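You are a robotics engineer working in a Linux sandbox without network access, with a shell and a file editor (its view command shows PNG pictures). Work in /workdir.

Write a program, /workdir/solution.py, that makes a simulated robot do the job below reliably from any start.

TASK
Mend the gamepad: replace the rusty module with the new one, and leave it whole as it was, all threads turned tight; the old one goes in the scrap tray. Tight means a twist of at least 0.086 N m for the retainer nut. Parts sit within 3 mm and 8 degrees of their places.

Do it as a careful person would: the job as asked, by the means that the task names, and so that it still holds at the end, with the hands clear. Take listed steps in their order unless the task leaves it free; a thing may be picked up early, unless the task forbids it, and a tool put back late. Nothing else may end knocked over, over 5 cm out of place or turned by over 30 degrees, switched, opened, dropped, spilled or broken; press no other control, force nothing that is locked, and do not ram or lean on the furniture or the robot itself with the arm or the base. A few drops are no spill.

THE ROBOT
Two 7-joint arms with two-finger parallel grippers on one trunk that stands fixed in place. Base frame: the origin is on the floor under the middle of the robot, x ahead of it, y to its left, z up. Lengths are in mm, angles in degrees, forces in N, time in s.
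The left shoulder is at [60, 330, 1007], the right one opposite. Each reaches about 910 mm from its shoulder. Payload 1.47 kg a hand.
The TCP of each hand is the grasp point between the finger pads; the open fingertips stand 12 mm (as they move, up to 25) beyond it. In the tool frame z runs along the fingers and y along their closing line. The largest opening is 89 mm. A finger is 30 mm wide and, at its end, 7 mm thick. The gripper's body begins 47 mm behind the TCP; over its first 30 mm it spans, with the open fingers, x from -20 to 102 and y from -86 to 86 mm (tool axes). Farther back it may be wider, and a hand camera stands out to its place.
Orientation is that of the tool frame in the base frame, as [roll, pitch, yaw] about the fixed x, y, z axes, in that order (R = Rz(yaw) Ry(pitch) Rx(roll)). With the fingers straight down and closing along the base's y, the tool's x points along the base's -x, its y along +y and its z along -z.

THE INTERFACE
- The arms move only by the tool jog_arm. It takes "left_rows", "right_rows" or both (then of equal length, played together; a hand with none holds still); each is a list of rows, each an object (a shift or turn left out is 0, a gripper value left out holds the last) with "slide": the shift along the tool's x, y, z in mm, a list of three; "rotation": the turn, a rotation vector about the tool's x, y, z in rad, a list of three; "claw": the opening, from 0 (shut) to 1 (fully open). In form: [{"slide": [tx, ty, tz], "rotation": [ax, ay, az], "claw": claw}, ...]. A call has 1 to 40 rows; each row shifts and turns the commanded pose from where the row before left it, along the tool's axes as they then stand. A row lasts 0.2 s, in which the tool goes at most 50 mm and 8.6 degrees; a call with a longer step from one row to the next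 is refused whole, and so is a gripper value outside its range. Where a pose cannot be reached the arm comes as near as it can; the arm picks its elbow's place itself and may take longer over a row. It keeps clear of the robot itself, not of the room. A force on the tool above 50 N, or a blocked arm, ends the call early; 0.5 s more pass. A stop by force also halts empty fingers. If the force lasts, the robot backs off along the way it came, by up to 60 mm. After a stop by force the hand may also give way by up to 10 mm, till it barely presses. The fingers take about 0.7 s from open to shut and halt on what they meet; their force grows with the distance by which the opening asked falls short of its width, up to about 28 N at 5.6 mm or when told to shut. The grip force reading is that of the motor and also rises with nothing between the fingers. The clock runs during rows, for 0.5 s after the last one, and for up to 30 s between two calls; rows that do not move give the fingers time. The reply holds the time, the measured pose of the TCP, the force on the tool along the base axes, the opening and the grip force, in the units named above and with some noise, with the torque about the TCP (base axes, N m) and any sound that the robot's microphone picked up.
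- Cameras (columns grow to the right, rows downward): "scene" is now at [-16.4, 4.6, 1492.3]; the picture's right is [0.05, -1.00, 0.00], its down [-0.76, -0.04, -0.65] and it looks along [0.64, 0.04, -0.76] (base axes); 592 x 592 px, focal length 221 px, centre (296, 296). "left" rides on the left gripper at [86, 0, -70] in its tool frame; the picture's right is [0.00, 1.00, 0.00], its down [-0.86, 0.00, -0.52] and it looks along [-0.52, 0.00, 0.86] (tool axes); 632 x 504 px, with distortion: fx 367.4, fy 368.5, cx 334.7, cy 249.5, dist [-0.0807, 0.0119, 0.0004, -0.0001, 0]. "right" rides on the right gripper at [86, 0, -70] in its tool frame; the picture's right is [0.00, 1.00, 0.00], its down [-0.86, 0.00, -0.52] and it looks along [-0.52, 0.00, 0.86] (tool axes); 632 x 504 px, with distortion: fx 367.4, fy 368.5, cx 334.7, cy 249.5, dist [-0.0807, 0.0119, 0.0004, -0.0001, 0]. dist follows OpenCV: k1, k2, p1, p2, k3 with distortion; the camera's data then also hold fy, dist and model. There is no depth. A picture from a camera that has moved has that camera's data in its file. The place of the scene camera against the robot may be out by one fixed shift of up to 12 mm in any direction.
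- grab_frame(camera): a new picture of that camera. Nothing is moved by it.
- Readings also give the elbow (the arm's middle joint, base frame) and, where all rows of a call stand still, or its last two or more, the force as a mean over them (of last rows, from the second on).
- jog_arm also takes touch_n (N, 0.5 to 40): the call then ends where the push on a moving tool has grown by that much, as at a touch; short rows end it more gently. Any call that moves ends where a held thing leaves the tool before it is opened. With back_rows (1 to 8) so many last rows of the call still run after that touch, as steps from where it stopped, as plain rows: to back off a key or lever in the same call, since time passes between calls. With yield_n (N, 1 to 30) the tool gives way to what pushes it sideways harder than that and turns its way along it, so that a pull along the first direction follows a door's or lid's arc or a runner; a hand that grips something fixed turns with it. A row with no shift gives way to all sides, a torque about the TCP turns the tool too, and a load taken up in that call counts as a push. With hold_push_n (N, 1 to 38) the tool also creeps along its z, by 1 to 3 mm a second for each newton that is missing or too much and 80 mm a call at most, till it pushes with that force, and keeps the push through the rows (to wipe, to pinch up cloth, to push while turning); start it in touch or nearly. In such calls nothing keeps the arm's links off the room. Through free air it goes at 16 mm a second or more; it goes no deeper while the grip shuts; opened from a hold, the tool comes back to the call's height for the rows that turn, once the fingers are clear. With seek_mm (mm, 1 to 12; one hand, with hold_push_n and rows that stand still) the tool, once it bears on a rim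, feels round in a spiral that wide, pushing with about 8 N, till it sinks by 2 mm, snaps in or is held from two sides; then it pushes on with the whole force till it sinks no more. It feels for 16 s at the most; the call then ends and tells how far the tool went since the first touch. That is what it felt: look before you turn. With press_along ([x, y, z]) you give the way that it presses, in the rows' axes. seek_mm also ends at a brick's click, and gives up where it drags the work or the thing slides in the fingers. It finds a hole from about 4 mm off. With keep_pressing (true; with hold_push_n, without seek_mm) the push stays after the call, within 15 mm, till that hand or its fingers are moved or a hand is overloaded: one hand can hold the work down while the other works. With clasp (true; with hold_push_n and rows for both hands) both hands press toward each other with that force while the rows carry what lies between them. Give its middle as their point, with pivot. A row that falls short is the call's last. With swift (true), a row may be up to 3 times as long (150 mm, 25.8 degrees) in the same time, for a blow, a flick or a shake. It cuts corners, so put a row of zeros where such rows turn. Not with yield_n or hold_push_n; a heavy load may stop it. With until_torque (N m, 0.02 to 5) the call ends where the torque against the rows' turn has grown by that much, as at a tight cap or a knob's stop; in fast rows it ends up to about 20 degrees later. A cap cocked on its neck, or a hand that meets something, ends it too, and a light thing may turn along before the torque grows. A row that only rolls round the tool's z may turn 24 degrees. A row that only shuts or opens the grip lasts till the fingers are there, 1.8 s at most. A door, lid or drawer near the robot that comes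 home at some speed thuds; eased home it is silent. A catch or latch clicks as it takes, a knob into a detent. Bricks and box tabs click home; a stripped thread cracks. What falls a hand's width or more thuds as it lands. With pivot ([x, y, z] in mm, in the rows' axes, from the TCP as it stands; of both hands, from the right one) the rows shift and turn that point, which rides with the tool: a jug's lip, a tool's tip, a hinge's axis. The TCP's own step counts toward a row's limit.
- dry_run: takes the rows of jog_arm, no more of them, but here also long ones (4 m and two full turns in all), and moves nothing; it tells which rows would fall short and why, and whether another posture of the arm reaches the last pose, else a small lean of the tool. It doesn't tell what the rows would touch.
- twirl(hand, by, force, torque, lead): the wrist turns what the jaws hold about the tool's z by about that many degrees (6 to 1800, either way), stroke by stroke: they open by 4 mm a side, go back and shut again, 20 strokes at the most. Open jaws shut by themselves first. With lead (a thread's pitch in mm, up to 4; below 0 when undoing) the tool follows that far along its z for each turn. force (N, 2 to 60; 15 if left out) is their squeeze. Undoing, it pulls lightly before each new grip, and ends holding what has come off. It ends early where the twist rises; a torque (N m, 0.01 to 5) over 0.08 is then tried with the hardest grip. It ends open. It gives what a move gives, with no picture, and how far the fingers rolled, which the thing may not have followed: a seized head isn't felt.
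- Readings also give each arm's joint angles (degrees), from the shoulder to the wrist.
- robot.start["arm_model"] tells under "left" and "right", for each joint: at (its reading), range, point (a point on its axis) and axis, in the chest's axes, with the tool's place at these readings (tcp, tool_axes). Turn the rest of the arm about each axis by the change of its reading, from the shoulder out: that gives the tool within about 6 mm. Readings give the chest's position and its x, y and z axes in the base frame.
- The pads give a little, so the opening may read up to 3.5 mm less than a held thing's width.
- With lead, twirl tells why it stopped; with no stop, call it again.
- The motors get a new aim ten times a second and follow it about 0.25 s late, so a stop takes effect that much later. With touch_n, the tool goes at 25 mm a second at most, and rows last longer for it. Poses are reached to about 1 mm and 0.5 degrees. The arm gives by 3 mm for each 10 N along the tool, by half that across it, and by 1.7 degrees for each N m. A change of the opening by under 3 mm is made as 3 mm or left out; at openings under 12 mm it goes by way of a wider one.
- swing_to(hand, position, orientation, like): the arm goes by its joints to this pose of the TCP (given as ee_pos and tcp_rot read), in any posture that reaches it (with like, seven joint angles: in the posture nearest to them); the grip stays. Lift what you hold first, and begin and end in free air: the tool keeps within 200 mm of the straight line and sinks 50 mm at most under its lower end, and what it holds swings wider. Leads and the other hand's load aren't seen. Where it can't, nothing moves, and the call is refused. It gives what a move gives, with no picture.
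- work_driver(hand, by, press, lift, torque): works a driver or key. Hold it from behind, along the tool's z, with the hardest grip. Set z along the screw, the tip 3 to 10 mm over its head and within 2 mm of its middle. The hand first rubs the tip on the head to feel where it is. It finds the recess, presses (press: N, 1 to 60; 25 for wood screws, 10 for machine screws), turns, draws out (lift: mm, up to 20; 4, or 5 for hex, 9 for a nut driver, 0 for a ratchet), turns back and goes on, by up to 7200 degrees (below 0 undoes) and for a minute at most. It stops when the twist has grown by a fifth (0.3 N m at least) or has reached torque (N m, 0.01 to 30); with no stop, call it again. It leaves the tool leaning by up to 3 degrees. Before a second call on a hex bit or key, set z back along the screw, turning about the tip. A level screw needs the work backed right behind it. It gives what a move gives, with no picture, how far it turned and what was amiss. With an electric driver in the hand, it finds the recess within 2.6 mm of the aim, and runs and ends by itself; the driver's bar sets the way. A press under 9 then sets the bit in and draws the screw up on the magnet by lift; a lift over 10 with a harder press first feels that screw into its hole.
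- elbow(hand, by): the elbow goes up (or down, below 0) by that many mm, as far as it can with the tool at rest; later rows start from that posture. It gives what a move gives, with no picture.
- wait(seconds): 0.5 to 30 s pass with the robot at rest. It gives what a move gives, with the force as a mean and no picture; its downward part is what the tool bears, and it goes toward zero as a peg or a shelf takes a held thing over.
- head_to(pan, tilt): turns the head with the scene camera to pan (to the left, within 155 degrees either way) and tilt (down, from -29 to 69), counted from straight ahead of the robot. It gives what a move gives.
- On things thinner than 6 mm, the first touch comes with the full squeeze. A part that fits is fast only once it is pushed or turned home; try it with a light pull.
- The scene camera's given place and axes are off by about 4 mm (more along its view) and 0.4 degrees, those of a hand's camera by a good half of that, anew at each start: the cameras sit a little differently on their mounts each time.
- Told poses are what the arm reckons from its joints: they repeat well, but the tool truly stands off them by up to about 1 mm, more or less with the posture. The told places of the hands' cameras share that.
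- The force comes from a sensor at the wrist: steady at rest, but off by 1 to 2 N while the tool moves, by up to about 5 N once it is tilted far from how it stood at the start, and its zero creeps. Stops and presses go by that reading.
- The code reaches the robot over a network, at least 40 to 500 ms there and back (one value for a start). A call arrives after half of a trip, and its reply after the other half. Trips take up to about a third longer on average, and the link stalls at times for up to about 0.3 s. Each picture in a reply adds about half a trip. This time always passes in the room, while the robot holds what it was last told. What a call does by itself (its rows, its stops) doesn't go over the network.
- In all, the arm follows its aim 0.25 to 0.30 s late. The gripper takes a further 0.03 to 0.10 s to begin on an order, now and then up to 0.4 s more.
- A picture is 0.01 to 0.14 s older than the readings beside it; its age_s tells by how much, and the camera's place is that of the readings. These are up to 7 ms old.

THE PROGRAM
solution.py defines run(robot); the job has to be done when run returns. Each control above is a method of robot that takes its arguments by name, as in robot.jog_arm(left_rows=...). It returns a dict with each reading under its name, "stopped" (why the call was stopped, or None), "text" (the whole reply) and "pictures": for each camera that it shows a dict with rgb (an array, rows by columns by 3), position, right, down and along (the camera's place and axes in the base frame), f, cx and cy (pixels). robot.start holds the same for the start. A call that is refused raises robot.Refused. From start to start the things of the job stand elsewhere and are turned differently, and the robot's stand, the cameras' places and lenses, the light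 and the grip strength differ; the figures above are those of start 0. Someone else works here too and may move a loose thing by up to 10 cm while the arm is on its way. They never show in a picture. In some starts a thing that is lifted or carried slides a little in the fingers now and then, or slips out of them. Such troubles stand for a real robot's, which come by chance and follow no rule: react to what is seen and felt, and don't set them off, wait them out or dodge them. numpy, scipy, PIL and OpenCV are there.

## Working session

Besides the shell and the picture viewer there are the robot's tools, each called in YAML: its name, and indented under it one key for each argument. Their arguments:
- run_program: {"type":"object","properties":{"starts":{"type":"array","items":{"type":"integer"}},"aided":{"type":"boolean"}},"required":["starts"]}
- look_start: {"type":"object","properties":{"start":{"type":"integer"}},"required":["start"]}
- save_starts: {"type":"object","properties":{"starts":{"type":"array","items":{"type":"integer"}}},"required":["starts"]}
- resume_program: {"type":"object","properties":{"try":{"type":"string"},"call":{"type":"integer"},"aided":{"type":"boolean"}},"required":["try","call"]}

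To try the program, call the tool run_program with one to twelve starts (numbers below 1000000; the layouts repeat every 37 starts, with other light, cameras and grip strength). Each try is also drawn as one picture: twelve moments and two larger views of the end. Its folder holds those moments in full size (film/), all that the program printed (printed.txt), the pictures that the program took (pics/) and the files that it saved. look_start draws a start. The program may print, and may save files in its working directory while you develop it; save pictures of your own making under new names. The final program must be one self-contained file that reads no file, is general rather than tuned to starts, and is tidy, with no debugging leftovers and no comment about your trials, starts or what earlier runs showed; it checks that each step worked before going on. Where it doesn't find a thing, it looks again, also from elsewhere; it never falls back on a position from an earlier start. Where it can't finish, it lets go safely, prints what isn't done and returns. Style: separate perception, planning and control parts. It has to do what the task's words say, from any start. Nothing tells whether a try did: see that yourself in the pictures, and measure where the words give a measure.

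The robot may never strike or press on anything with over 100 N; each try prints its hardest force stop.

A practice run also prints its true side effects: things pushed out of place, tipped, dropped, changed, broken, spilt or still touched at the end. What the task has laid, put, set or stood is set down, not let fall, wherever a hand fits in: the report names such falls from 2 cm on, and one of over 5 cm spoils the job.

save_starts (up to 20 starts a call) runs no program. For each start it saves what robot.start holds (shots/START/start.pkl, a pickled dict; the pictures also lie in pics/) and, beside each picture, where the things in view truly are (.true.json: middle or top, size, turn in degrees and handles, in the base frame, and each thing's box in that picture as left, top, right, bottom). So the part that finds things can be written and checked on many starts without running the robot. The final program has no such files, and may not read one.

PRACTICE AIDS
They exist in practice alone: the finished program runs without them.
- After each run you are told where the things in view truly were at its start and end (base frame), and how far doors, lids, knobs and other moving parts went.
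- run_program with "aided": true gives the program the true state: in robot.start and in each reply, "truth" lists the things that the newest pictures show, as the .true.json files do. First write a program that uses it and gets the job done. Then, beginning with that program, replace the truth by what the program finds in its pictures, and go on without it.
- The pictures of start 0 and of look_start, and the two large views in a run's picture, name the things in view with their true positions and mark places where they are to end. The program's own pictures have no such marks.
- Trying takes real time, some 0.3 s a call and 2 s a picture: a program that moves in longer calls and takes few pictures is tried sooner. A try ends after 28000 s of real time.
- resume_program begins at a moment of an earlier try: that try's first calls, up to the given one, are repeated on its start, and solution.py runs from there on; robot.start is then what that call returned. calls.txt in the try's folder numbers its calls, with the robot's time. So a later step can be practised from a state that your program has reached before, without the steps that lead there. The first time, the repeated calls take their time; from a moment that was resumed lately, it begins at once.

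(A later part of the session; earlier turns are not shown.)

```bash
cd /workdir && sed -n 1,290p src/c_see.py
```

```text
# ======================================================================================
# Perception
# ======================================================================================

COLOURS = np.array([paint[0] for paint in PAINTS.values()], float)
SPREADS = [swing ** 2 * np.outer(colour, colour) + glare ** 2 + 60 * np.eye(3)
           for colour, swing, glare in PAINTS.values()]


def edge_filters():
    """For each pair of paints, the mix of colour channels that tells them apart best."""
    mixes, clear = np.zeros((len(COLOURS),) * 2 + (3,)), np.zeros((len(COLOURS),) * 2, bool)
    for a, b in np.ndindex(clear.shape):
        if a != b and PAINT['unsure'] not in (a, b):
            mix = np.linalg.solve(SPREADS[a] + SPREADS[b], COLOURS[a] - COLOURS[b])
            contrast = mix @ (COLOURS[a] - COLOURS[b])
            mixes[a, b], clear[a, b] = mix / contrast, contrast > 3
    return mixes, clear


MIXES, CLEAR = edge_filters()


class View:
    """One picture with its camera; `hands` and `around` list (shape, pose) of what else it shows."""

    def __init__(self, picture, hands=(), gain=1.0):
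        self.rgb = np.asarray(picture['rgb'], np.float32) * np.float32(gain)
        axes = np.c_[picture['right'], picture['down'], picture['along']]
        self.told = frame(picture['position'], Rotation.from_matrix(axes).as_matrix())
        self.pose = self.told
        self.lens = np.array([[picture['f'], 0, picture['cx']],
                              [0, picture.get('fy', picture['f']), picture['cy']], [0, 0, 1.0]])
        self.warp = np.array(picture.get('dist', np.zeros(5)), float)
        self.hands, self.around = list(hands), list(hands)

    def mount(self, error):
        """Apply the camera's mounting error: a shift and a turn in its own axes."""
        self.pose = self.told @ frame(error[:3], Rotation.from_rotvec(np.radians(error[3:])).as_matrix())
        return self

    @property
    def eye(self):
        return self.pose[:3, 3]

    def project(self, points):
        local = (np.asarray(points, float) - self.eye) @ self.pose[:3, :3]
        x, y = (np.clip(local[..., k] / np.maximum(local[..., 2], 1e-3), -2, 2) for k in (0, 1))
        k1, k2, p1, p2, k3 = self.warp
        r = x * x + y * y
        gain = 1 + r * (k1 + r * (k2 + r * k3))
        bent = np.stack([x * gain + 2 * p1 * x * y + p2 * (r + 2 * x * x),
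                         y * gain + 2 * p2 * x * y + p1 * (r + 2 * y * y)], -1)
        return bent * np.diag(self.lens)[:2] + self.lens[:2, 2]

    def rays(self, pixels):
        plane = cv2.undistortPoints(np.asarray(pixels, float).reshape(-1, 1, 2), self.lens, self.warp)
        rays = np.c_[plane.reshape(-1, 2), np.ones(len(plane))] @ self.pose[:3, :3].T
        return rays / np.linalg.norm(rays, axis=1, keepdims=True)

    def holds(self, pixels, margin=4):
        size = np.array(self.rgb.shape[1::-1])
        return ((pixels > margin) & (pixels < size - 1 - margin)).all(-1)

    def sample(self, pixels, image=None):
        grid = np.asarray(pixels, np.float32).reshape(len(pixels), -1, 2)
        values = cv2.remap(self.rgb if image is None else image, grid, None, cv2.INTER_LINEAR,
                           borderMode=cv2.BORDER_REPLICATE)
        return values.reshape(pixels.shape[:-1] + values.shape[2:])

    def cast(self, things, rays):
        depth, paint = np.full(len(rays), np.inf), np.full(len(rays), PAINT['wood'])
        for shape, pose in things:
            own_depth, own_paint = shape.cast(carry(inverse(pose), self.eye), rays @ pose[:3, :3])
            nearer = own_depth < depth
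            depth[nearer], paint[nearer] = own_depth[nearer], own_paint[nearer]
        return depth, paint

    def covered(self, things, margin):
        """Mask of the pixels that the things cover, grown by a margin."""
        mask = np.zeros(self.rgb.shape[:2], np.uint8)
        for shape, pose in things:
            for low, high, _, _ in shape.solids:
                points = carry(pose, np.vstack([low, high]))
                if ((points - self.eye) @ self.pose[:3, 2] > 5).all():
                    cv2.fillConvexPoly(mask, cv2.convexHull(self.project(points).round().astype(np.int32)), 1)
        return cv2.dilate(mask, np.ones((2 * margin + 1,) * 2, np.uint8)) > 0

    def on_level(self, pixels, height):
        rays = self.rays(pixels)
        return self.eye + rays * (height - self.eye[2]) / np.minimum(rays[:, 2:], -0.05)

    def surfaces(self):
        """Masks of bare wood and of paper; the carpet is told from wood by its pile."""
        red, green, blue = np.log(cv2.GaussianBlur(self.rgb, (0, 0), 1.5) + 5).transpose(2, 0, 1)
        shade = np.log(self.rgb.mean(2) + 5)
        ripple = np.abs(cv2.GaussianBlur(shade, (0, 0), 1.3) - cv2.GaussianBlur(shade, (0, 0), 3))
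        smooth = cv2.medianBlur(np.clip(ripple * 4000, 0, 255).astype(np.uint8), 15) < 65
        plain = smooth & (np.abs(red - 2 * green + blue) < 0.22)
        return plain & (red - blue > 0.38) & (red > np.log(55)), (red - blue < 0.25) & (green > np.log(90))

    @cached_property
    def paints(self):
        """The likeliest paint of each pixel."""
        names = [number for name, number in PAINT.items() if name not in ('cream', 'mirror', 'unsure')]
        rgb = cv2.GaussianBlur(self.rgb, (0, 0), 0.8)
        costs = [(((rgb - COLOURS[k]) @ np.linalg.inv(SPREADS[k])) * (rgb - COLOURS[k])).sum(2)
                 + np.linalg.slogdet(SPREADS[k])[1] for k in names]
        paints = np.take(names, np.argmin(costs, 0))
        return np.where(paints == PAINT['shade'], PAINT['wood'], paints)


class Edges:
    """The edges that a shape at a pose should show in a view, and where they are really seen."""

    def __init__(self, view, shape, pose, most=900):
        self.view = view
        points, tangents = shape.contour(carry(inverse(pose), view.eye))
        points, tangents = points[::1 + len(points) // most], tangents[::1 + len(points) // most]
        pixels = view.project(carry(pose, points))
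        along = view.project(carry(pose, points + 0.2 * tangents)) - pixels
        normals = along[:, ::-1] * (1, -1) / (np.linalg.norm(along, axis=1, keepdims=True) + 1e-9)
        probes = pixels[:, None] + np.array([-2.2, -0.3, 0.3, 2.2])[:, None] * normals[:, None]
        depth, paint = view.cast(view.around + [(shape, pose)], view.rays(probes))
        depth, paint = depth.reshape(-1, 4), paint.reshape(-1, 4)
        own = np.linalg.norm(carry(pose, points) - view.eye, axis=1)
        keep = (view.holds(pixels) & CLEAR[paint[:, 2], paint[:, 1]]
                & (paint[:, 0] == paint[:, 1]) & (paint[:, 2] == paint[:, 3])
                & (depth[:, 1:3].max(1) > own - 0.6))
        self.points, self.normals = points[keep], normals[keep]
        self.mixes = MIXES[paint[keep, 2], paint[keep, 1]]

    def __len__(self):
        return len(self.points)

    def scores(self, pose, shifts, gap):
        """How well the picture shows these edges with the shape shifted by each of the shifts."""
        pixels = self.view.project(carry(pose, self.points) + shifts[:, None])
        step = self.view.sample(pixels + gap * self.normals) - self.view.sample(pixels - gap * self.normals)
        return (np.clip((step * self.mixes).sum(-1), -0.3, 0.8) * self.view.holds(pixels)).mean(1)

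    def seek(self, pose, reach):
        """Look along each normal, `reach` pixels either way, for the best edge."""
        pixels = self.view.project(carry(pose, self.points))
        offsets = np.arange(-reach - 3, reach + 3.01, 0.5)
        profile = self.view.sample(pixels[:, None] + offsets[:, None] * self.normals[:, None])
        slope = ndimage.gaussian_filter1d((profile * self.mixes[:, None]).sum(-1), 1.8, order=1) * 2
        peak = (slope[:, 1:-1] >= slope[:, :-2]) & (slope[:, 1:-1] > slope[:, 2:])
        merit = peak * np.minimum(slope[:, 1:-1], 0.25) * np.exp(-(offsets[1:-1] / reach) ** 2)
        best, rows = merit.argmax(1) + 1, np.arange(len(pixels))
        before, at, after = (slope[rows, best + k] for k in (-1, 0, 1))
        fine = np.clip(0.25 * (before - after) / np.minimum(before - 2 * at + after, -1e-6), -0.5, 0.5)
        self.found = pixels + (offsets[best] + fine)[:, None] * self.normals
        self.weights = np.clip((at - 0.04) / 0.08, 0, 1) * peak[rows, best - 1]

    def misses(self, pose):
        return ((self.view.project(carry(pose, self.points)) - self.found) * self.normals).sum(1)

    def agreeing(self, pose):
        return (np.abs(self.misses(pose)) < 1.0) & (self.weights > 0.3)


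def nudged(pose, change):
    """The pose shifted by x, y, turned about the upright, then raised and tipped, as far as given."""
    x, y, yaw, z, roll, pitch = np.r_[change, np.zeros(6 - len(change))]
    turn = Rotation.from_rotvec(np.radians([roll, pitch, yaw])).as_matrix()
    return frame(pose[:3, 3] + (x, y, z), turn @ pose[:3, :3])


def refine(views, shape, pose, freedoms=3, reaches=(5, 3, 2)):
    """Fit a shape's edges in the views; gives the pose and the share of its edges that were seen."""
    for reach in reaches:
        sets = [edges for edges in (Edges(view, shape, pose) for view in views) if len(edges)]
        if sum(map(len, sets)) < 12:
            return pose, 0.0
        for edges in sets:
            edges.seek(pose, reach)

        def misses(change):
            trial = nudged(pose, change)
            return np.concatenate([edges.misses(trial) * edges.weights for edges in sets] + [0.05 * change])

        pose = nudged(pose, least_squares(misses, np.zeros(freedoms), loss='cauchy', f_scale=reach / 4).x)
    return pose, float(np.concatenate([edges.agreeing(pose) for edges in sets]).mean())


def sweep(view, shape, pose, span, step):
    """The best-matching pose on a level grid round a guess, with its score."""
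    edges = Edges(view, shape, pose, 350)
    if len(edges) < 12:
        return pose, 0.0
    ticks = np.arange(-np.ceil(span / step), np.ceil(span / step) + 1) * step
    shifts = np.array([(x, y, 0) for x in ticks for y in ticks])
    scores = edges.scores(pose, shifts, max(2.0, 0.7 * step * view.lens[0, 0] / length(pose[:3, 3] - view.eye)))
    return moved(pose, shifts[scores.argmax()]), scores.max()


def candidates(view, shape, rest, paint, symmetry, allowed):
    """Fits (merit, pose, share) of the shape, resting as in `rest`, where the view shows its paint."""
    centre = carry(rest, shape.centre(paint))
    size = view.lens[0, 0] * shape.radius / (view.eye[2] - centre[2])
    mask = (view.paints == PAINT[paint]) & ~view.covered(view.around, 2)
    _, _, stats, pixels = cv2.connectedComponentsWithStats(mask.astype(np.uint8))
    areas, places = stats[:, cv2.CC_STAT_AREA] / size ** 2, view.on_level(np.nan_to_num(pixels), centre[2])
    likely = (areas > (0.02 if paint == 'green' else 0.15)) & (areas < 5) & allowed[cells(places)]
    step = np.clip(shape.radius / 16, 1.5, 5)
    turns = np.arange(0, symmetry or 1, min(15, 700 / shape.radius))
    for blob in [k for k in np.argsort(-areas) if k and likely[k]][:3]:
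        pose, score = max((sweep(view, shape, flat(*places[blob], turn) @ moved(rest, -centre), 7 * step, step)
                           for turn in turns), key=lambda found: found[1])
        if score > 0.2:
            pose, share = refine([view], shape, pose, reaches=(8, 5, 3, 2))
            yield score + share, pose, share


VAGUE = [PAINT['mirror'], PAINT['unsure']]
LIKENESS = np.eye(len(PAINTS))
for one, other in (('black', 'grey'), ('grey', 'steel'), ('green', 'board'), ('brass', 'rust'), ('cream', 'steel')):
    LIKENESS[PAINT[one], PAINT[other]] = LIKENESS[PAINT[other], PAINT[one]] = 0.6


class Leftover:
    """For a coarse grid of a view's rays, how much better each paint would explain them than the known things do."""

    def __init__(self, view, scene, step=4):
        seen = view.paints[::step, ::step]
        self.view, self.step, self.size = view, step, seen.shape
        pixels = np.indices(self.size)[::-1].reshape(2, -1).T * step
        self.rays = view.rays(pixels)
        self.depth, known = view.cast(view.around, self.rays)
        known[np.isinf(self.depth) & ~scene.bare[cells(view.on_level(pixels, scene.top))]] = PAINT['unsure']
        explained = np.where(np.isin(known, VAGUE), 0.8, LIKENESS[seen.ravel(), known])[:, None]
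        self.gains = LIKENESS[seen.ravel()] - explained
        self.gains[:, VAGUE] = 0.5 * (1 - explained)

    def votes(self, shape, points):
        """How much unexplained paint of the shape shows round each of the points."""
        clues = self.gains[:, np.setdiff1d(shape.paints, VAGUE)].max(1).clip(0).reshape(self.size)
        pixels = self.view.project(points)
        blur = 5 * self.view.lens[0, 0] / (self.view.eye[2] - points[..., 2].mean()) / self.step
        nodes = np.moveaxis(pixels[..., ::-1], -1, 0) / self.step
        return self.view.holds(pixels) * ndimage.map_coordinates(ndimage.gaussian_filter(clues, blur), nodes, order=1)

    def near(self, point, radius):
        """A few hundred of the rays that pass near a point, with their depths and gains."""
        picks = np.flatnonzero(np.linalg.norm(np.cross(self.rays, point - self.view.eye), axis=1) < radius)
        picks = np.random.default_rng(0).permutation(picks)[:600]
        return self.view, self.rays[picks], self.depth[picks], self.gains[picks]


def tumbled(samples, shape, point, floor):
    """The pose in any attitude near a point that best explains the samples of the views."""
    def posed(guess):
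        return frame(point + guess[:3], Rotation.from_rotvec(guess[3:]).as_matrix()) @ frame(-shape.middle)

    def misfit(guess):
        pose = posed(guess)
        return 10 * max(0.0, floor - 1 - carry(pose, shape.corners)[:, 2].min()) - explains(samples, shape, pose)[0].sum()

    span = 0.7 * shape.radius + 4
    return posed(differential_evolution(misfit, [(-span, span)] * 2 + [(-16, 16)] + [(-np.pi, np.pi)] * 3,
                                        maxiter=70, popsize=12, seed=0, polish=False).x)


def explains(samples, shape, pose):
    """The gains of the sampled rays that would meet a shape at this pose, and the paints that they would meet."""
    found = []
    for view, rays, depth, gains in samples:
        own, paint = view.cast([(shape, pose)], rays)
        found.append(np.c_[gains[np.arange(len(own)), paint], paint][own < depth + 3])
    return np.vstack(found).T


def merit(leftovers, shape, pose):
    """How much of a shape's paint at this pose is otherwise unexplained, plus how many of its edges show; up to 2."""
    gains, paints = explains([one.near(carry(pose, shape.middle), shape.radius) for one in leftovers], shape, pose)
    gains, agreeing = gains[~np.isin(paints, VAGUE)], [np.empty(0)]
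    for edges in filter(len, (Edges(one.view, shape, pose) for one in leftovers)):
        edges.seek(pose, 2)
        agreeing.append(edges.agreeing(pose))
    return gains.sum() / (len(gains) + 15) + np.concatenate(agreeing).sum() / (sum(map(len, agreeing)) + 40)


MOUNT_ERRORS = np.array([2.5, 2.5, 4.0, 0.25, 0.25, 0.25])


def calibrate(views, shape, pose, mount):
    """Fit the camera's mounting error together with the pose of a shape seen from several sides."""
    for reach in (12, 8, 5, 3, 2):
        sets = [Edges(view.mount(mount), shape, pose, 600) for view in views]
```

```bash
cd /workdir && sed -n 291,540p src/c_see.py
```

```text
        for edges in sets:
            edges.seek(pose, reach)

        def misses(guess):
            trial = nudged(pose, guess[6:])
            for view in views:
                view.mount(guess[:6])
            prior = np.tile(0.1 * guess[:6] / MOUNT_ERRORS, 400)
            return np.concatenate([edges.misses(trial) * edges.weights for edges in sets] + [prior])

        best = least_squares(misses, np.r_[mount, 0, 0, 0], loss='cauchy', f_scale=reach / 4).x
        mount, pose = best[:6], nudged(pose, best[6:])
    for view in views:
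        view.mount(mount)
    return mount, pose, min(edges.agreeing(pose).mean() for edges in sets)


CELL, CORNER, CELLS = 4.0, np.array([100.0, -700.0]), (260, 320)
LEAFLET_WIDTH, LEAFLET_HEIGHT = 420.0, 270.0


def cells(points, zoom=1):
    """Indices into the maps of the bench."""
    index = np.clip(((points[..., :2] - CORNER) / CELL * zoom + 0.5).astype(int), 0, np.multiply(CELLS, zoom) - 1)
    return index[..., 0], index[..., 1]


def filled(mask):
    points = cv2.convexHull(cv2.findNonZero(mask.astype(np.uint8)))
    return cv2.fillConvexPoly(np.zeros(mask.shape, np.uint8), points, 1) > 0


def grown(image, radius):
    size = 2 * int(round(radius / CELL)) + 1
    return cv2.dilate(image.astype(np.float32), cv2.getStructuringElement(cv2.MORPH_ELLIPSE, (size, size)))


def map_bench(views, top, things=()):
    """Maps of the bench: its extent, where it is bare, and the height of the leaflets on it."""
    places = np.dstack([np.indices(CELLS).transpose(1, 2, 0) * CELL + CORNER, np.full(CELLS, top)])
    seen, wood, paper = np.zeros((3,) + CELLS)
    for view in views:
        pixels = view.project(places)
        layers = view.sample(pixels, np.dstack([*view.surfaces(), view.covered(view.around, 10)]).astype(np.float32))
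        shown = view.holds(pixels) & (layers[..., 2] < 0.5)
        seen, wood, paper = seen + shown, wood + shown * layers[..., 0], paper + shown * layers[..., 1]
    labels, _ = ndimage.label(ndimage.binary_opening(wood > 0.4 * seen, iterations=3))
    if not labels.any():
        raise Trouble('no bench is in sight')
    extent = labels == 1 + np.bincount(labels.ravel())[1:].argmax()
    for shape, pose in things:
        extent[cells(carry(pose, shape.corners))] = True
    extent = filled(extent)
    bare = extent & ~ndimage.binary_opening((seen > 0) & (wood < 0.5), iterations=1)
    labels, _ = ndimage.label(ndimage.binary_opening(paper > 0.6 * seen, iterations=1) & ~extent)
    beside = np.isin(labels, np.setdiff1d(labels[grown(extent, 30) > 0], 0))
    labels, count = ndimage.label(grown(beside, 20))
    tall = np.zeros(CELLS, bool)
    for label in range(1, count + 1):
        if (beside & (labels == label)).sum() * CELL ** 2 > 3000:
            tall |= filled(beside & (labels == label))
    return extent, bare, stand_heights(places, extent, tall)


def stand_heights(places, extent, tall):
    """The job's leaflet stands first in its row and leans well back; the others may show their steep backs."""
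    depth, nearest = ndimage.distance_transform_edt(~extent, CELL, return_indices=True)
    feet = extent & (grown(tall, 16) > 0)
    if not feet.any():
        return np.zeros(CELLS)
    own = np.linalg.norm(places[tuple(nearest)] - max(places[feet], key=lambda foot: foot[1] - foot[0]), axis=2) < LEAFLET_WIDTH
    return (tall & feet[tuple(nearest)]) * np.minimum(LEAFLET_HEIGHT, depth * np.where(own, 2.0, 4.5))


class Scene:
    """What is believed about the things on the bench, kept up to date from the views."""

    def __init__(self):
        self.top, self.mount, self.gain = 740.0, np.zeros(6), np.ones(3, np.float32)
        self.extent, self.bare, self.heights = np.ones(CELLS, bool), np.ones(CELLS, bool), np.zeros(CELLS)
        self.fitted = {seat: seat for seat in SEATS}
        self.loose = {}

    def shape(self, name, pose=None):
        if name == 'pad':
            return assembly(tuple(self.fitted.items()))
        pose = self.loose.get(name, np.eye(4)) if pose is None else pose
        return LYING_MODULE if name == 'new module' and pose[2, 0] < -0.9 else KINDS[kind(name)][0]

    def pose(self, name):
        return self.loose['pad'] @ SEATS[name] if name in self.fitted else self.loose[name]

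    def loosen(self, seat):
        """Note that the part of this seat is no longer fast in it; gives its name."""
        pose, name = self.pose(seat), self.fitted.pop(seat)
        self.loose[name] = pose
        return name

    def fit(self, name, seat):
        self.fitted[seat] = name
        del self.loose[name]

    def seat_under(self, name):
        """The empty seat that a loose part is sitting in, or None."""
        part = inverse(self.pose('pad')) @ self.pose(name)
        return next((seat for seat, pose in SEATS.items() if seat not in self.fitted and name.endswith(kind(seat))
                     and apart(part, pose)[0] < PROUD[kind(seat)] + 1.5 and tilt_of(part) < 20), None)

    def stands(self, name):
        """Whether a loose thing stands upright on the bench itself."""
        return tilt_of(self.loose[name]) < 2 and abs(self.loose[name][2, 3] - self.top) < 1

    def in_tray(self, name):
        middle = carry(inverse(self.pose('tray')) @ self.pose(name), self.shape(name).middle)
        return bool((np.abs(middle) < (46, 31, 30)).all())

    def things(self, *but):
        return [(self.shape(name), pose) for name, pose in self.loose.items() if name not in but]

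    def stage(self, views, *but):
        for view in views:
            view.around = view.hands + self.things(*but)

    def balance(self, views):
        """Take the colour cast and the brightness roughly from all that is seen, then from the wood of the bench."""
        for rough in (True, False):
            wood = np.vstack([view.rgb[view.surfaces()[0] | rough] for view in views])
            change = np.float32(COLOURS[PAINT['wood']] / np.median(wood, 0) if len(wood) else 1)
            self.gain = self.gain * change
            for view in views:
                view.rgb *= change

    def chart(self, views):
        self.stage(views)
        self.extent, self.bare, self.heights = map_bench(views, self.top, self.things())

    def level(self, top):
        self.loose = {name: moved(pose, (top - self.top) * UP) for name, pose in self.loose.items()}
        self.top = top

    def track(self, view, name):
        """Update a thing that is at or near its known place; tells whether the view shows it there."""
        self.stage([view], name)
        shape, known = self.shape(name), self.loose[name]
        freedoms = 3 if self.mount.any() else 4
        pose, share = refine([view], shape, known, freedoms)
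        if share < 0.7 or apart(pose, known)[0] > 1.5:
            other = refine([view], shape, sweep(view, shape, known, 14, 1.5)[0], freedoms, (8, 5, 3, 2))
            pose, share = max((pose, share), other, key=lambda found: found[1])
        # The turn of a round thing does not show, nor does that of the rusty module, which is as brown as the bench.
        if name == 'old module' or not KINDS[kind(name)][2]:
            pose = frame(pose[:3, 3], known[:3, :3])
        return self.accept(name, moved(pose, (known - pose)[2, 3] * UP), share)

    def rest_fits(self, views, name):
        """Fits (merit, pose, share) of a thing that rests anywhere on the bench in the views."""
        self.stage(views, name)
        _, paint, symmetry = KINDS[kind(name)]
        paint = 'board' if name == 'pad' and 'shell' not in self.fitted else paint
        rests = [(np.eye(4), symmetry)] + [(ON_ITS_SIDE, 360)] * name.endswith('module')
        allowed = (grown(self.extent, 40) > 0) & (self.heights < 60)
        return [fit for rest, symmetry in rests for view in views
                for fit in candidates(view, self.shape(name, rest), moved(rest, self.top * UP), paint, symmetry, allowed)]

    def search(self, views, name):
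        found = self.rest_fits(views, name)
        return bool(found) and self.accept(name, *max(found, key=lambda fit: fit[0])[1:])

    def recognise(self, view, name):
        return name in self.loose and self.track(view, name) or self.search([view], name)

    def polish(self, views, but):
        """Bring the places of all things but one up to date."""
        for name in [name for name in self.loose if name != but]:
            self.stage(views, name, but)
            pose, share = refine(views, self.shape(name), self.loose[name], reaches=(10, 5, 3, 2))
            if share > 0.6 and apart(pose, self.loose[name])[0] < 12:
                self.loose[name] = pose

    def leftovers(self, views, name):
        """What the views show besides the other things."""
        self.polish(views, name)
        self.stage(views, name)
        return [Leftover(view, self) for view in views]

    def clues(self, leftovers, name):
        """The few points over the bench where several views show paint of a lost part."""
        spots = np.argwhere((grown(self.bare, 8) > 0) & (self.heights < 20)) * CELL + CORNER
        points = np.vstack([np.c_[spots, np.full(len(spots), self.top + height)] for height in range(4, 64, 5)])
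        votes = np.sort([leftover.votes(self.shape(name), points) for leftover in leftovers], 0)[-4:-1].sum(0)
        least = max(0.1, 0.5 * votes.max())
        for _ in range(3):
            if votes.max() > least:
                yield points[votes.argmax()]
                votes[np.linalg.norm(points - points[votes.argmax()], axis=1) < self.shape(name).radius + 25] = 0

    def guesses(self, views, leftovers, name):
        """Poses that a lost part may have: at rest on the bench, or in any attitude and on top of anything."""
        shape = KINDS[kind(name)][0]
        for _, pose, _ in sorted(self.rest_fits(views, name), key=lambda fit: -fit[0])[:4]:
            yield pose
        for point in self.clues(leftovers, name):
            pose = tumbled([one.near(point, 1.7 * shape.radius + 4) for one in leftovers], shape, point, self.top)
            yield from (pose, overturned(shape, pose))

    def spot(self, views, name):
        """Look in views from all round for a part that may have fallen anyhow; tells whether they show it."""
        leftovers, best = self.leftovers(views, name), (0.8, None)
        for guess in self.guesses(views, leftovers, name):
            for bonus, pose in self.variants(views, name, guess):
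                best = max(best, (bonus + merit(leftovers, self.shape(name, pose), pose), pose), key=lambda fit: fit[0])
                LOG('      spot', name, carry(pose, self.shape(name).middle).round(), round(tilt_of(pose)), bonus, round(merit(leftovers, self.shape(name, pose), pose), 2))
            if best[0] > 1.55:
                break
        if best[1] is not None:
            self.loose[name] = self.cross_way_up(views, best[1]) if name == 'cross' else best[1]
        return best[1] is not None

    def cross_way_up(self, views, pose):
        """Only its dark socket tells the cross's underside; on its side, it is taken to face as it did before."""
        spots = carry(pose, np.c_[[0, 7, -7, 0, 0], [0, 0, 0, 7, -7], np.full(5, 10)])
        shades = np.array([view.sample(view.project(spots)).mean(1) for view in views])
        socket = np.median(shades[:, 0] / np.median(shades[:, 1:], 1)) < 0.6
        wrong = socket if tilt_of(pose) < 50 else pose[:3, 2] @ self.loose['cross'][:3, 2] < 0
        return overturned(CROSS, pose) if wrong else pose

    def variants(self, views, name, pose):
        """A guess as it is, fitted freely, and fitted flat on the bench, each with a bonus for being likely."""
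        shape = KINDS[kind(name)][0]
        if name in ('bar', 'nut', 'cross') and pose[2, 2] < 0:
            pose = overturned(shape, pose)
        pose = min((pose @ turn for turn in turns(name)), key=lambda pose: round(pose[2, 0], 1))
        free = refine(views, self.shape(name, pose), pose, 6, (8, 5, 3, 2))[0]
        yield from ((0, pose), (0, free))
        rest = ON_ITS_SIDE if name.endswith('module') and tilt_of(free) > 45 else np.eye(4)
        level = flat(0, 0, self.top, bearing(free[:3, :3] @ rest[0, :3])) @ rest
        shift = carry(free, shape.middle) - carry(level, shape.middle)
        if abs(shift[2]) < 5 and apart(level, free)[1] < 30:
            yield 0.15, refine(views, self.shape(name, level), moved(level, shift * (1, 1, 0)))[0]

    def accept(self, name, pose, share):
        """Take over a good fit; a poor one may still confirm that a thing is where it was believed to be."""
        confirmed = share > 0.2 and name in self.loose and apart(pose, self.loose[name])[0] < 2
        if share > 0.45:
            self.loose[name] = pose
        return share > 0.45 or confirmed
```

```bash
cd /workdir && cat src/d_plan.py
```

```text
# ======================================================================================
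# Planning
# ======================================================================================

WIDEST, HOVER = 89.0, 50.0
DOWN = np.diag([-1.0, 1.0, -1.0])
CAMERA = frame((86, 0, -70), spin('y', -31.2) @ spin('z', 90))

# A way to take a thing: the hand's pose in the thing's axes, its opening before, the width it then reads,
# how the thing can be set down with it, what speaks against it, and by how much the width may be off.
Grip = namedtuple('Grip', 'pose opening width rest cost play', defaults=(np.eye(4), 0.0, 3.5))


def hand_axes(side, tilt=0.0, roll=0.0):
    """Axes of a hand whose wrist leans to the bearing `side`; without roll its camera is there too."""
    return spin('z', side + 180) @ spin('y', -tilt) @ DOWN @ spin('z', roll)


def upright(x, y, z, look):
    """A hand that points straight down, with its camera looking towards the bearing `look`."""
    return frame((x, y, z), hand_axes(look + 180))


def leaning(point, side, tilt, roll=0.0, opening=0.0):
    """A leaning hand whose fingertips are lowest at the point."""
    axes = hand_axes(side, tilt, roll)
    corners = np.c_[box(15.5, opening / 2 + 6.5), np.full(4, fingertip(opening))] @ axes.T
    return frame(point - corners[corners[:, 2] < corners[:, 2].min() + 0.3].mean(0), axes)


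GRIPS = {'left cap': Grip(upright(0, 0, 31.5, 320), 30, 18.9), 'right cap': Grip(upright(0, 0, 31.5, 218), 30, 18.9),
         'cross': Grip(upright(0, 0, 27.5, 315), 32, 21),
         'shell': Grip(leaning((6, 18, 5.6), 0, 27, 180, 58.5), 72, 58.5),
         'nut': Grip(upright(0, 0, 27.5, 180), 24, 16), 'bar': Grip(upright(0, 0, 26.2, 180), 28, 18),
         'module': Grip(upright(0, 0, 31, 180), 29, 20), 'old module': Grip(upright(0, 0, 31, 180), 34, 23, play=6.5)}

# Ways for the left hand to bear on the pad, clear of the right hand that pulls a part.
ON_SHELL = [leaning((0, -6, 46), side, 63, -90) for side in (267, 262, 272)]
ON_STICK = [frame((-30, 9, 54), hand_axes(side, 75, 180)) @ frame((15.5, 0, -17)) for side in (225, 215, 205, 195, 235)]
HOLDS = {'left cap': ON_SHELL, 'right cap': ON_SHELL, 'cross': ON_SHELL, 'shell': ON_STICK, 'right module': ON_STICK,
         'left module': [leaning((-69, -26, 15), side, 55, -90) for side in (235, 228, 220, 212, 205, 245, 197, 190)]}


def grip_for(name):
    return GRIPS.get(name) or GRIPS[name.split()[-1]]


def thumb_for(seat):
    """The shut hand on top of a part, to press it home."""
    if seat == 'shell':
        return Grip(upright(0, 9, 32 + fingertip(0), 180), 0, 0)
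    top = KINDS[kind(seat)][0].corners[:, 2].max()
    return Grip(frame((top + fingertip(0)) * UP, grip_for(seat).pose[:3, :3]), 0, 0)


def stances():
    """Every (pose in the pad's axes, opening) that the right hand takes up to work on the pad."""
    return ([(SEATS[seat] @ grip_for(seat).pose, grip_for(seat).opening) for seat in SEATS]
            + [(SEATS['nut'] @ upright(0, 0, 28, look), 24) for look in (240, 300, 360)])


def wrist_roll(pose, shoulder):
    """Roll of the hand from 0 to 360; the wrist's stop lies where the camera faces the shoulder."""
    return -bearing(carry(inverse(pose), shoulder)) % 360


def slack(pose, shoulder):
    """How much farther the arm could stretch than it has to for this pose."""
    x, y, z = carry(inverse(pose), shoulder)
    return 640 - np.hypot(np.hypot(x, y) - 76, z + 247)


def sideways(pose, shoulder):
    """By how much a leaning hand points to the left of its arm."""
    return wrap(bearing(-pose[:3, 2]) - bearing(shoulder - carry(pose, -247 * UP)))


def wrist_is_free(pose, shoulder, side):
    """Whether the wrist keeps off its stops; a flat hand in line with its arm would force the elbow down."""
    if side == 'right':
        return abs(wrist_roll(pose, shoulder) - 180) < 150
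    return not -18 < sideways(pose, shoulder) < 28


def glide(start, goal, roll, stride):
    """Poses along a straight line, with about that much roll on the way; also the exact roll."""
    turn = start[:3, :3].T @ goal[:3, :3]
    axis = np.cross(UP, turn[:, 2])
    tilt = np.arctan2(length(axis), turn[2, 2])
    swing = axis / (length(axis) + 1e-12) * tilt
    twist = roll + wrap(yaw_of(Rotation.from_rotvec(-swing).as_matrix() @ turn) - roll)
    shift = goal[:3, 3] - start[:3, 3]
    count = int(np.ceil(max(length(shift) / stride, np.hypot(np.degrees(tilt), twist) / 8.4, 1)))
    shares = np.arange(1, count + 1) / count
    return [frame(start[:3, 3] + share * shift,
                  start[:3, :3] @ Rotation.from_rotvec(share * swing).as_matrix() @ spin('z', share * twist))
            for share in shares], twist


def path(start, goals, stride, shoulder, joint=None):
    """Poses through the goals, a row apart; given the last joint's angle, they roll the way that it allows."""
    poses = [start]
    for goal in goals:
        ahead = 0.0
        if joint is not None:
            roll = joint + 175 + wrap(wrist_roll(poses[-1], shoulder) - joint - 175)
            ahead = wrist_roll(goal, shoulder) - roll
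            if abs(joint + wrap(ahead)) < 165:
                ahead = wrap(ahead)
        legs, twist = glide(poses[-1], goal, ahead, stride)
        poses += legs + legs[-1:]
        joint = None if joint is None else joint + twist
    return poses


class Space:
    """The heights that a hand and its load have to clear."""

    def __init__(self, scene, but=(), cloud=np.empty((0, 3)), margin=10, floor=-4):
        self.margin, self.zoom = margin, 4 if 0 < margin < CELL else 1
        leaflets = np.kron(grown(scene.heights, 12 * (margin > 2)), np.ones((self.zoom,) * 2, np.float32)) - 4
        heights = np.full_like(leaflets, floor)
        solids = [carry(pose, np.vstack(solid[:2])) for shape, pose in scene.things(*but) for solid in shape.solids]
        for points in sorted(solids, key=lambda points: points[:, 2].max()):
            outline = cv2.convexHull(np.c_[cells(points, self.zoom)[::-1]].astype(np.int32))
            cv2.fillConvexPoly(heights, outline, max(floor, points[:, 2].max() - scene.top + 1 + margin / 2))
        np.maximum.at(heights, cells(cloud, self.zoom), cloud[:, 2] - scene.top + 11)
        self.heights = scene.top + grown(np.maximum(heights, leaflets), margin * self.zoom)

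    def rise(self, points):
        """How far the points have to go up to be clear."""
        return (self.heights[cells(points, self.zoom)] - points[:, 2]).max()

    def clears(self, points):
        return self.rise(points) < 0.1

    def route(self, start, goal, shoulder, between, cloud):
        """Stations up, across and down, as low and as straight as is clear and within reach.

        `between` gives the poses along a list of stations, and `cloud` the points that move with a pose."""
        least = min(5.0, slack(start, shoulder), slack(goal, shoulder)) - 2

        def lifted(pose, height):
            poses = (moved(pose, rise * UP) for rise in np.arange(height - pose[2, 3], 0, -15))
            return next((high for high in poses if slack(high, shoulder) > least), pose)

        for extra, inwards in sorted(product(range(0, 420, 15), (0, 70, 140, 210)), key=sum):
            ends = [lifted(pose, min(start[2, 3], goal[2, 3]) + extra) for pose in (start, goal)]
            inner = [moved(pose, inwards * heading(bearing(shoulder - pose[:3, 3]))) for pose in ends if inwards]
            way = [ends[0], *inner, ends[1]]
            if all(least < slack(pose, shoulder) < 440 and self.clears(cloud(pose)) for pose in between(way)):
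                return [pose for pose in way if pose is not start and pose is not goal] + [goal]
        return None


class Planner:
    """Chooses grips and places, and keeps free the room that later steps need."""

    MARGINS = (13, 9, 5)

    def __init__(self, scene, shoulders):
        self.scene, self.shoulders, self.claims = scene, shoulders, {}
        self.to_pull = set(HOLDS)

    def suits(self, pose, opening, space, side='right', spare=15):
        """Whether a hand can stand at the pose and come down to it."""
        shoulder = self.shoulders[side]
        return (spare < min(slack(pose, shoulder), slack(moved(pose, 70 * UP), shoulder)) < 380
                and wrist_is_free(pose, shoulder, side) and space.clears(arm_points(pose, opening, shoulder)))

    def spaces(self, *but):
        """The room round the things, with ever smaller margins."""
        return (Space(self.scene, but, margin=margin) for margin in self.MARGINS)

    def arms_keep_apart(self, right, left, margin):
        joints = arm_joints(right, self.shoulders['right']), arm_joints(left, self.shoulders['left'])
        return forearm_gap(*joints) > 155 + 3 * margin

    def hold(self, seat, pad, spaces, spare=8):
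        """The first way of holding the pad at this pose that suits, or None."""
        return next((hold for space in spaces for hold in HOLDS[seat]
                     if self.suits(pad @ hold, 0, space, 'left', spare)
                     and self.arms_keep_apart(pad @ SEATS[seat] @ grip_for(seat).pose, pad @ hold, space.margin)), None)

    def gateway(self, pose):
        """The left hand above a pose and turned well aside; by way of it the wrist bends without flipping over."""
        shoulder, root, space = self.shoulders['left'], carry(pose, -247 * UP), Space(self.scene, margin=18, floor=50)
        aside = sideways(pose, shoulder)
        turned = flat(*root, np.sign(aside) * max(0, 60 - abs(aside))) @ moved(pose, -root)
        poses = [moved(turned, rise * UP) for rise in range(60, 300, 20)]
        return next((high for high in poses if space.clears(arm_points(high, 0, shoulder))), poses[-1])

    def perch(self, pose):
        """The left hand nearly level and high over its rest, turned to the same side of its arm as at this pose."""
        shoulder, root = self.shoulders['left'], np.array([540.0, 430.0, 1200.0])
        roll = yaw_of(hand_axes(bearing(-pose[:3, 2]), 180 - tilt_of(pose)).T @ pose[:3, :3])
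        side = bearing(shoulder - root) + np.copysign(90, sideways(pose, shoulder))
        return frame(root, hand_axes(side, 82, roll)) @ frame(247 * UP)

    def pad_grips(self, *poses, but=()):
        """The grips on the pad that suit at all these poses of it."""
        space = Space(self.scene, ['pad', *but], margin=3)
        return [grip for grip in standing_grips('pad', 14.0 if 'shell' in self.scene.fitted else -3.0)
                if all(self.suits(pose @ grip.pose, grip.opening, space, spare=5) for pose in poses)]

    def workable(self, pad, space, spare=8):
        return (all(self.suits(pad @ pose, opening, space, 'right', spare) for pose, opening in stances())
                and all(self.hold(seat, pad, [space], spare) is not None for seat in self.to_pull))

    def places(self, name, rests, margin, price, claims=(), but=()):
        """Poses for a thing on free bench, cheapest first; `rests` lists (cost, pose over the origin)."""
        scene, shape = self.scene, self.scene.shape(name)
        inland = CELL * ndimage.distance_transform_edt(scene.extent)
        free = scene.bare & (inland > 14) & (Space(scene, [name, *but], margin=0).heights < scene.top - 3)
        height = carry(rests[0][1], shape.corners)[:, 2].max()
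        for cloud in claims:
            free[cells(cloud[cloud[:, 2] < scene.top + height + 15])] = False
        room = CELL * ndimage.distance_transform_edt(free)
        spots = np.argwhere(room[::2, ::2] > margin) * 2 * CELL + CORNER
        found = []
        for cost, rest in rests:
            outline = carry(rest, shape.points[::1 + len(shape.points) // 150])[:, :2]
            fitting = spots[room[cells(spots[:, None] + outline)].min(1) > margin]
            risks = 3 * np.maximum(0, 60 - inland[cells(fitting[:, None] + outline)].min(1))
            found += [(cost + risk + price(spot), spot, rest) for spot, risk in zip(fitting, risks)]
        return (moved(rest, (*spot, scene.top)) for _, spot, rest in sorted(found, key=lambda place: place[0]))

    def work_pose(self, *but):
        """A place and turn of the pad where both hands can get at it, with its front to the robot."""
        now = self.scene.pose('pad')
        facing = wrap(bearing(-now[:2, 3]) - 270)
        rests = [(3 * abs(turn), flat(0, 0, 0, facing + turn)) for turn in range(-20, 61, 5)]

        def price(spot):
            return 0.3 * length(spot - now[:2, 3]) + abs(length(spot - self.shoulders['right'][:2]) - 560)

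        for margin, space in zip(self.MARGINS, self.spaces('pad', *but)):
            for pose in self.places('pad', rests, margin + 5, price, but=but):
                if self.workable(pose, space, 8 + margin) and self.pad_grips(now, pose, but=but):
                    return pose
        raise Trouble('there is no room to work on the pad')

    def pad_place_near(self, wanted):
        """This pose for the pad or, if something has got in the way, the nearest one that is free."""
        if Space(self.scene, ['pad'], margin=1).clears(carry(wanted, BODY.points)) and self.pad_grips(wanted):
            return wanted
        rests = [(abs(turn), flat(0, 0, 0, yaw_of(wanted) + turn)) for turn in range(-20, 21, 10)]
        places = self.places('pad', rests, 5, lambda spot: length(spot - wanted[:2, 3]))
        return next((pose for pose in places if self.pad_grips(pose)), self.scene.pose('pad'))

    def claim_work(self, *pads):
        """Keep the room free that the pad at these poses, and the hands on it, will still need."""
        spaces, clouds = list(self.spaces('pad', 'new module')), []
        for pad in pads:
            holds = [self.hold(seat, pad, spaces) for seat in self.to_pull]
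            hands = stances() + [(hold, 0) for hold in holds if hold is not None]
            clouds += [carry(pad, BODY.points)] + [carry(pad @ pose, hand_points(opening)) for pose, opening in hands]
        self.claims['pad'] = np.vstack(clouds)

    def reserve(self, pad):
        """Before the pad goes to this pose, keep room for the work on it and for its two big parts."""
        later = Planner(copy(self.scene), self.shoulders)
        later.scene.loose = {'pad': pad, 'tray': self.scene.pose('tray')}
        for name, seats in (('bar', MODULES), ('shell', MODULES | {'shell'})):
            later.to_pull = seats
            later.claim_work(pad)
            later.claim(name, later.parking(name, grip_for(name)))
        self.claims = later.claims
        self.claim_work(pad)

    def viewpoints(self, point):
        """Poses from which the hand's camera sees a point from all round, leaning as little as may be."""
        side, space = bearing(self.shoulders['right'] - point), Space(self.scene, margin=18)
        for roll, distance in ((70, 120), (125, 210), (180, 120), (235, 120), (290, 210)):
            poses = (frame(point, hand_axes(side, tilt, roll)) @ frame(-distance * UP) for tilt in range(0, 50, 8))
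            yield from islice((pose for pose in poses if self.suits(pose, WIDEST, space)), 1)

    def bare_spot(self):
        """A pose for the shut hand with its fingertips on free bench."""
        touch = Grip(upright(0, 0, fingertip(0), 180), 0, 0)
        return self.parking('nut', touch) @ touch.pose

    def claim(self, name, pose):
        """Keep a part's place free, and the room for the hand that will come back for it."""
        grip = grip_for(name)
        self.claims[name] = np.vstack([carry(pose @ grip.pose, hand_points(grip.opening)),
                                       carry(pose, KINDS[kind(name)][0].points)])

    def parking(self, name, grip, holder=None):
        """A free place near the pad where this grip can set the thing down, and where it can be taken again."""
        pad, shoulder = self.scene.pose('pad')[:2, 3], self.shoulders['right'][:2]
        rest, next_grips = grip.rest, grips_after(name, grip.rest)
        yaw = bearing(self.scene.pose(name)[:3, :3] @ rest[0, :3])
        rests = [(0.5 * abs(turn), flat(0, 0, 0, yaw + turn) @ rest) for turn in range(-180, 180, 20)]
        cloud = np.empty((0, 3)) if holder is None else arm_points(holder, 0, self.shoulders['left'])
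        claims = [points for owner, points in self.claims.items() if owner != name] + [cloud * (1, 1, 0)]

        def price(spot):
            return length(spot - pad) + abs(length(spot - shoulder) - (740 if name == 'shell' else 540))

        for margin in self.MARGINS:
            space = Space(self.scene, [name], np.vstack([cloud + 22 * heading(turn) for turn in (0, 120, 240)]), margin)
            for pose in self.places(name, rests, margin + 5, price, claims):
                if ((holder is None or self.arms_keep_apart(pose @ grip.pose, holder, margin + 2))
                        and all(any(self.suits(pose @ one.pose, one.opening, space, spare=15 + margin) for one in grips)
                                for grips in ([grip], next_grips))):
                    return pose
        raise Trouble(f'there is no room to set the {name} down')

    def choose(self, name, grips, hand):
        """The grip that suits with most room, least lean and least roll from where the hand is."""
        pose, shoulder = self.scene.pose(name), self.shoulders['right']

        def cost(option):
            grip, space = option
            roll = abs(wrist_roll(pose @ grip.pose, shoulder) - wrist_roll(hand, shoulder))
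            return grip.cost - tilt_of(pose @ grip.pose) + 0.1 * roll - 8 * space.margin

        spaces = [*self.spaces(name), Space(self.scene, [name], margin=2)]
        for grip, space in sorted(product(grips, spaces), key=cost):
            if self.suits(pose @ grip.pose, grip.opening, space, spare=-6 if space is spaces[-1] else 3 + space.margin):
                return grip
        raise Trouble(f'no grip suits the {name}')

    def rescue_grips(self, name):
        if name == 'shell':
            return standing_grips(name)
        return any_grips(name, self.scene.pose(name), Space(self.scene, [name], margin=2, floor=0.6).rise)

    def drag(self, name):
        """For a part that no grip suits: a pose of the shut hand on top of it, and a shift into the open."""
        scene, shoulder = self.scene, self.shoulders['right']
        points, space = carry(scene.pose(name), scene.shape(name).points), Space(scene, [name], margin=2)
        upper = points[points[:, 2] > points[:, 2].max() - 0.3 * np.ptp(points[:, 2])]
        top = np.r_[upper.mean(0)[:2], upper[:, 2].max()]
        free = scene.bare & (Space(scene, [name], margin=0).heights < points[:, 2].min() + 3)
        room = CELL * (ndimage.distance_transform_edt(free) - ndimage.distance_transform_edt(~free))

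        def cost(shift):
            gaps = np.minimum(room[cells(points + np.linspace(0, shift, 9)[:, None])].min(1), 35)
            freed = any(self.suits(moved(scene.pose(name), shift) @ grip.pose, grip.opening, space, spare=5)
                        for grip in standing_grips(name))
            return (10 * max(0.0, min(gaps[0], 12) - gaps.min()) - gaps[-1] + 0.1 * length(shift) - 60 * freed
                    + 1.5 * max(0.0, length((top + shift - shoulder)[:2]) - 690))

        shifts = sorted((far * heading(turn) for far in (25, 45, 70, 100) for turn in range(0, 360, 20)), key=cost)
        poses = [leaning(top, bearing(shoulder - top) + aside, tilt, roll) for tilt in (0, 25, 45, 60)
                 for aside in (0, 40, -40)[:1 + tilt] for roll in (180, 150, 210, 120, 240, 90, 270)]
        for shift, pose in product(shifts[:12], poses):
            if all(self.suits(moved(pose, share * shift), 0, space, spare=-6) for share in (0, 0.25, 0.5, 1)):
                return pose, shift
        raise Trouble(f'the {name} cannot be got at')

    def is_ready(self, name):
        """Whether a part stands on the bench, in nothing's way and where a usual grip suits."""
        scene, space, under = self.scene, Space(self.scene, [name], margin=5), np.zeros(CELLS)
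        points = carry(scene.pose(name), scene.shape(name).points)
        under[cells(points)] = points[:, 2].max() + 10
        under = grown(under, 4)
        return (scene.stands(name)
                and all((cloud[:, 2] > under[cells(cloud)]).all() for owner, cloud in self.claims.items() if owner != name)
                and any(self.suits(scene.pose(name) @ grip.pose, grip.opening, space) for grip in standing_grips(name)))

    def drop_point(self, grip):
        """A pose for the old module on the floor of the tray, leaning no more than the reach asks for."""
        tray, shoulder = self.scene.pose('tray'), self.shoulders['right']
        space = Space(self.scene, ['tray', 'old module'])
        for tilt in (0, 8, 16, 24):
            for x, turn in ((x, turn) for x in (0, -14, 14) for turn in (90, 270, 0, 180)):
                lean = Rotation.from_rotvec(np.radians(tilt) * heading(bearing(shoulder - tray[:3, 3]) + 90))
                pose = tray @ flat(x, 0, 4 + tilt / 4, turn)
                pose[:3, :3] = lean.as_matrix() @ pose[:3, :3]
                if self.suits(pose @ grip.pose, grip.opening, space):
                    return pose
        raise Trouble('the tray is out of reach')


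def standing_grips(name, height=0.0):
    """Grips on a thing that stands on the bench, the usual one first."""
    usual = grip_for('shell' if name == 'pad' else name)
    if name in ('pad', 'shell'):
        poses = [usual.pose, leaning((-6, 18, 5.6), 180, 27, 180, 58.5), upright(0, 18, 28, 0), upright(0, 18, 28, 180)]
    else:
        poses = [turn @ usual.pose for turn in turns(name)]
    return [usual._replace(pose=moved(pose, height * UP), cost=50 * (pose is not poses[0])) for pose in poses]


def hand_reach(pose, opening, slope):
    """Points over the hand, sunk the more the farther back they are, so that only the fingertips may come close."""
    points = hand_points(round(opening))
    return carry(pose, points) + slope * (points[:, 2:] - fingertip(opening)) * UP


def righted(shape, hand, opening, now):
    """The rest in which a hand can set a part down, and what speaks against it.

    That is upright, else tilted so little that it sinks onto its foot, else on its side, else as it lies now."""
    axis = unit(np.cross(UP, hand[:3, 2]) + 1e-9)
    safe = np.degrees(np.arctan2(*np.ptp(shape.corners, axis=0)[1:])) - 8
    for tilt in [0] + [tilt for tilt in (25, 50, 90) if not safe < tilt < 90 and tilt < tilt_of(now) - 20]:
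        rest = resting(shape, Rotation.from_rotvec(np.radians(tilt) * axis).as_matrix())
        fall = max(0.0, -hand_reach(rest @ hand, opening, 0.2)[:, 2].min())
        if fall < 8:
            return moved(rest, fall * UP), 1.5 * tilt + 3 * fall + 50 * abs((rest @ hand)[2, 1])
    return resting(shape, now[:3, :3]), 1.5 * tilt_of(now) + 30


def any_grips(name, pose, rise):
    """Grips across the faces of a part in any attitude; `rise` tells how far points have to go up to be clear."""
    shape = KINDS[kind(name)][0]
    points, lines = carry(pose, shape.points), shape.planes[:shape.firsts[1], :3] @ pose[:3, :3].T
    middle = np.r_[points.mean(0)[:2], max(points[:, 2].min(), points[:, 2].mean() - 12)]

    def grip_at(line, pitch, offset):
        down, width = unit(line[2] * line - UP), np.ptp(points @ line)
        axes, tip = np.c_[np.cross(line, down), line, down] @ spin('y', pitch), fingertip(width)
        hand = frame(middle + offset * np.cross(line, down) - axes @ (-15.5 * np.sign(axes[2, 0]) * bool(pitch), 0, tip), axes)
        hand = moved(hand, line * (np.mean([(points @ line).min(), (points @ line).max()]) - hand[:3, 3] @ line))
        hand = moved(hand, max(0, *(rise(hand_reach(hand, opening, 0.11)) for opening in (width, width + 10))) * UP)
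        x, y, z = carry(inverse(hand), points).T
        depth = np.minimum(tip - z, 15.5 - np.abs(x))
        hold = min(depth[side * y > width / 2 - 2.5].max(initial=0) for side in (1, -1))
        if hold < 3 or width > 60:
            return None
        rest, cost = righted(shape, inverse(pose) @ hand, width + 10, pose)
        return Grip(inverse(pose) @ hand, width + 10, width, rest, cost + width + 0.5 * abs(offset) - 4 * min(hold, 9))

    offsets = np.arange(-2 * round(shape.radius / 2), shape.radius, 2)
    fans = ([grip_at(line, pitch, offset) for offset in offsets]
            for line in lines[np.abs(lines[:, 2]) < 0.72] for pitch in (0, 20, -20, 35, -35, 55, 62))
    return [min(filter(None, fan), key=lambda grip: grip.cost) for fan in fans if any(fan)]


def grips_after(name, rest):
    """The grips by which a part will be taken again once it has been set down in this rest."""
    if tilt_of(rest) < 60:
        return [grip._replace(pose=inverse(rest) @ grip.pose) for grip in standing_grips(name)]
    grips = any_grips(name, rest, lambda points: 0.6 - points[:, 2].min())
    return [grip for grip in grips if grip.cost < min(other.cost for other in grips) + 30]
```

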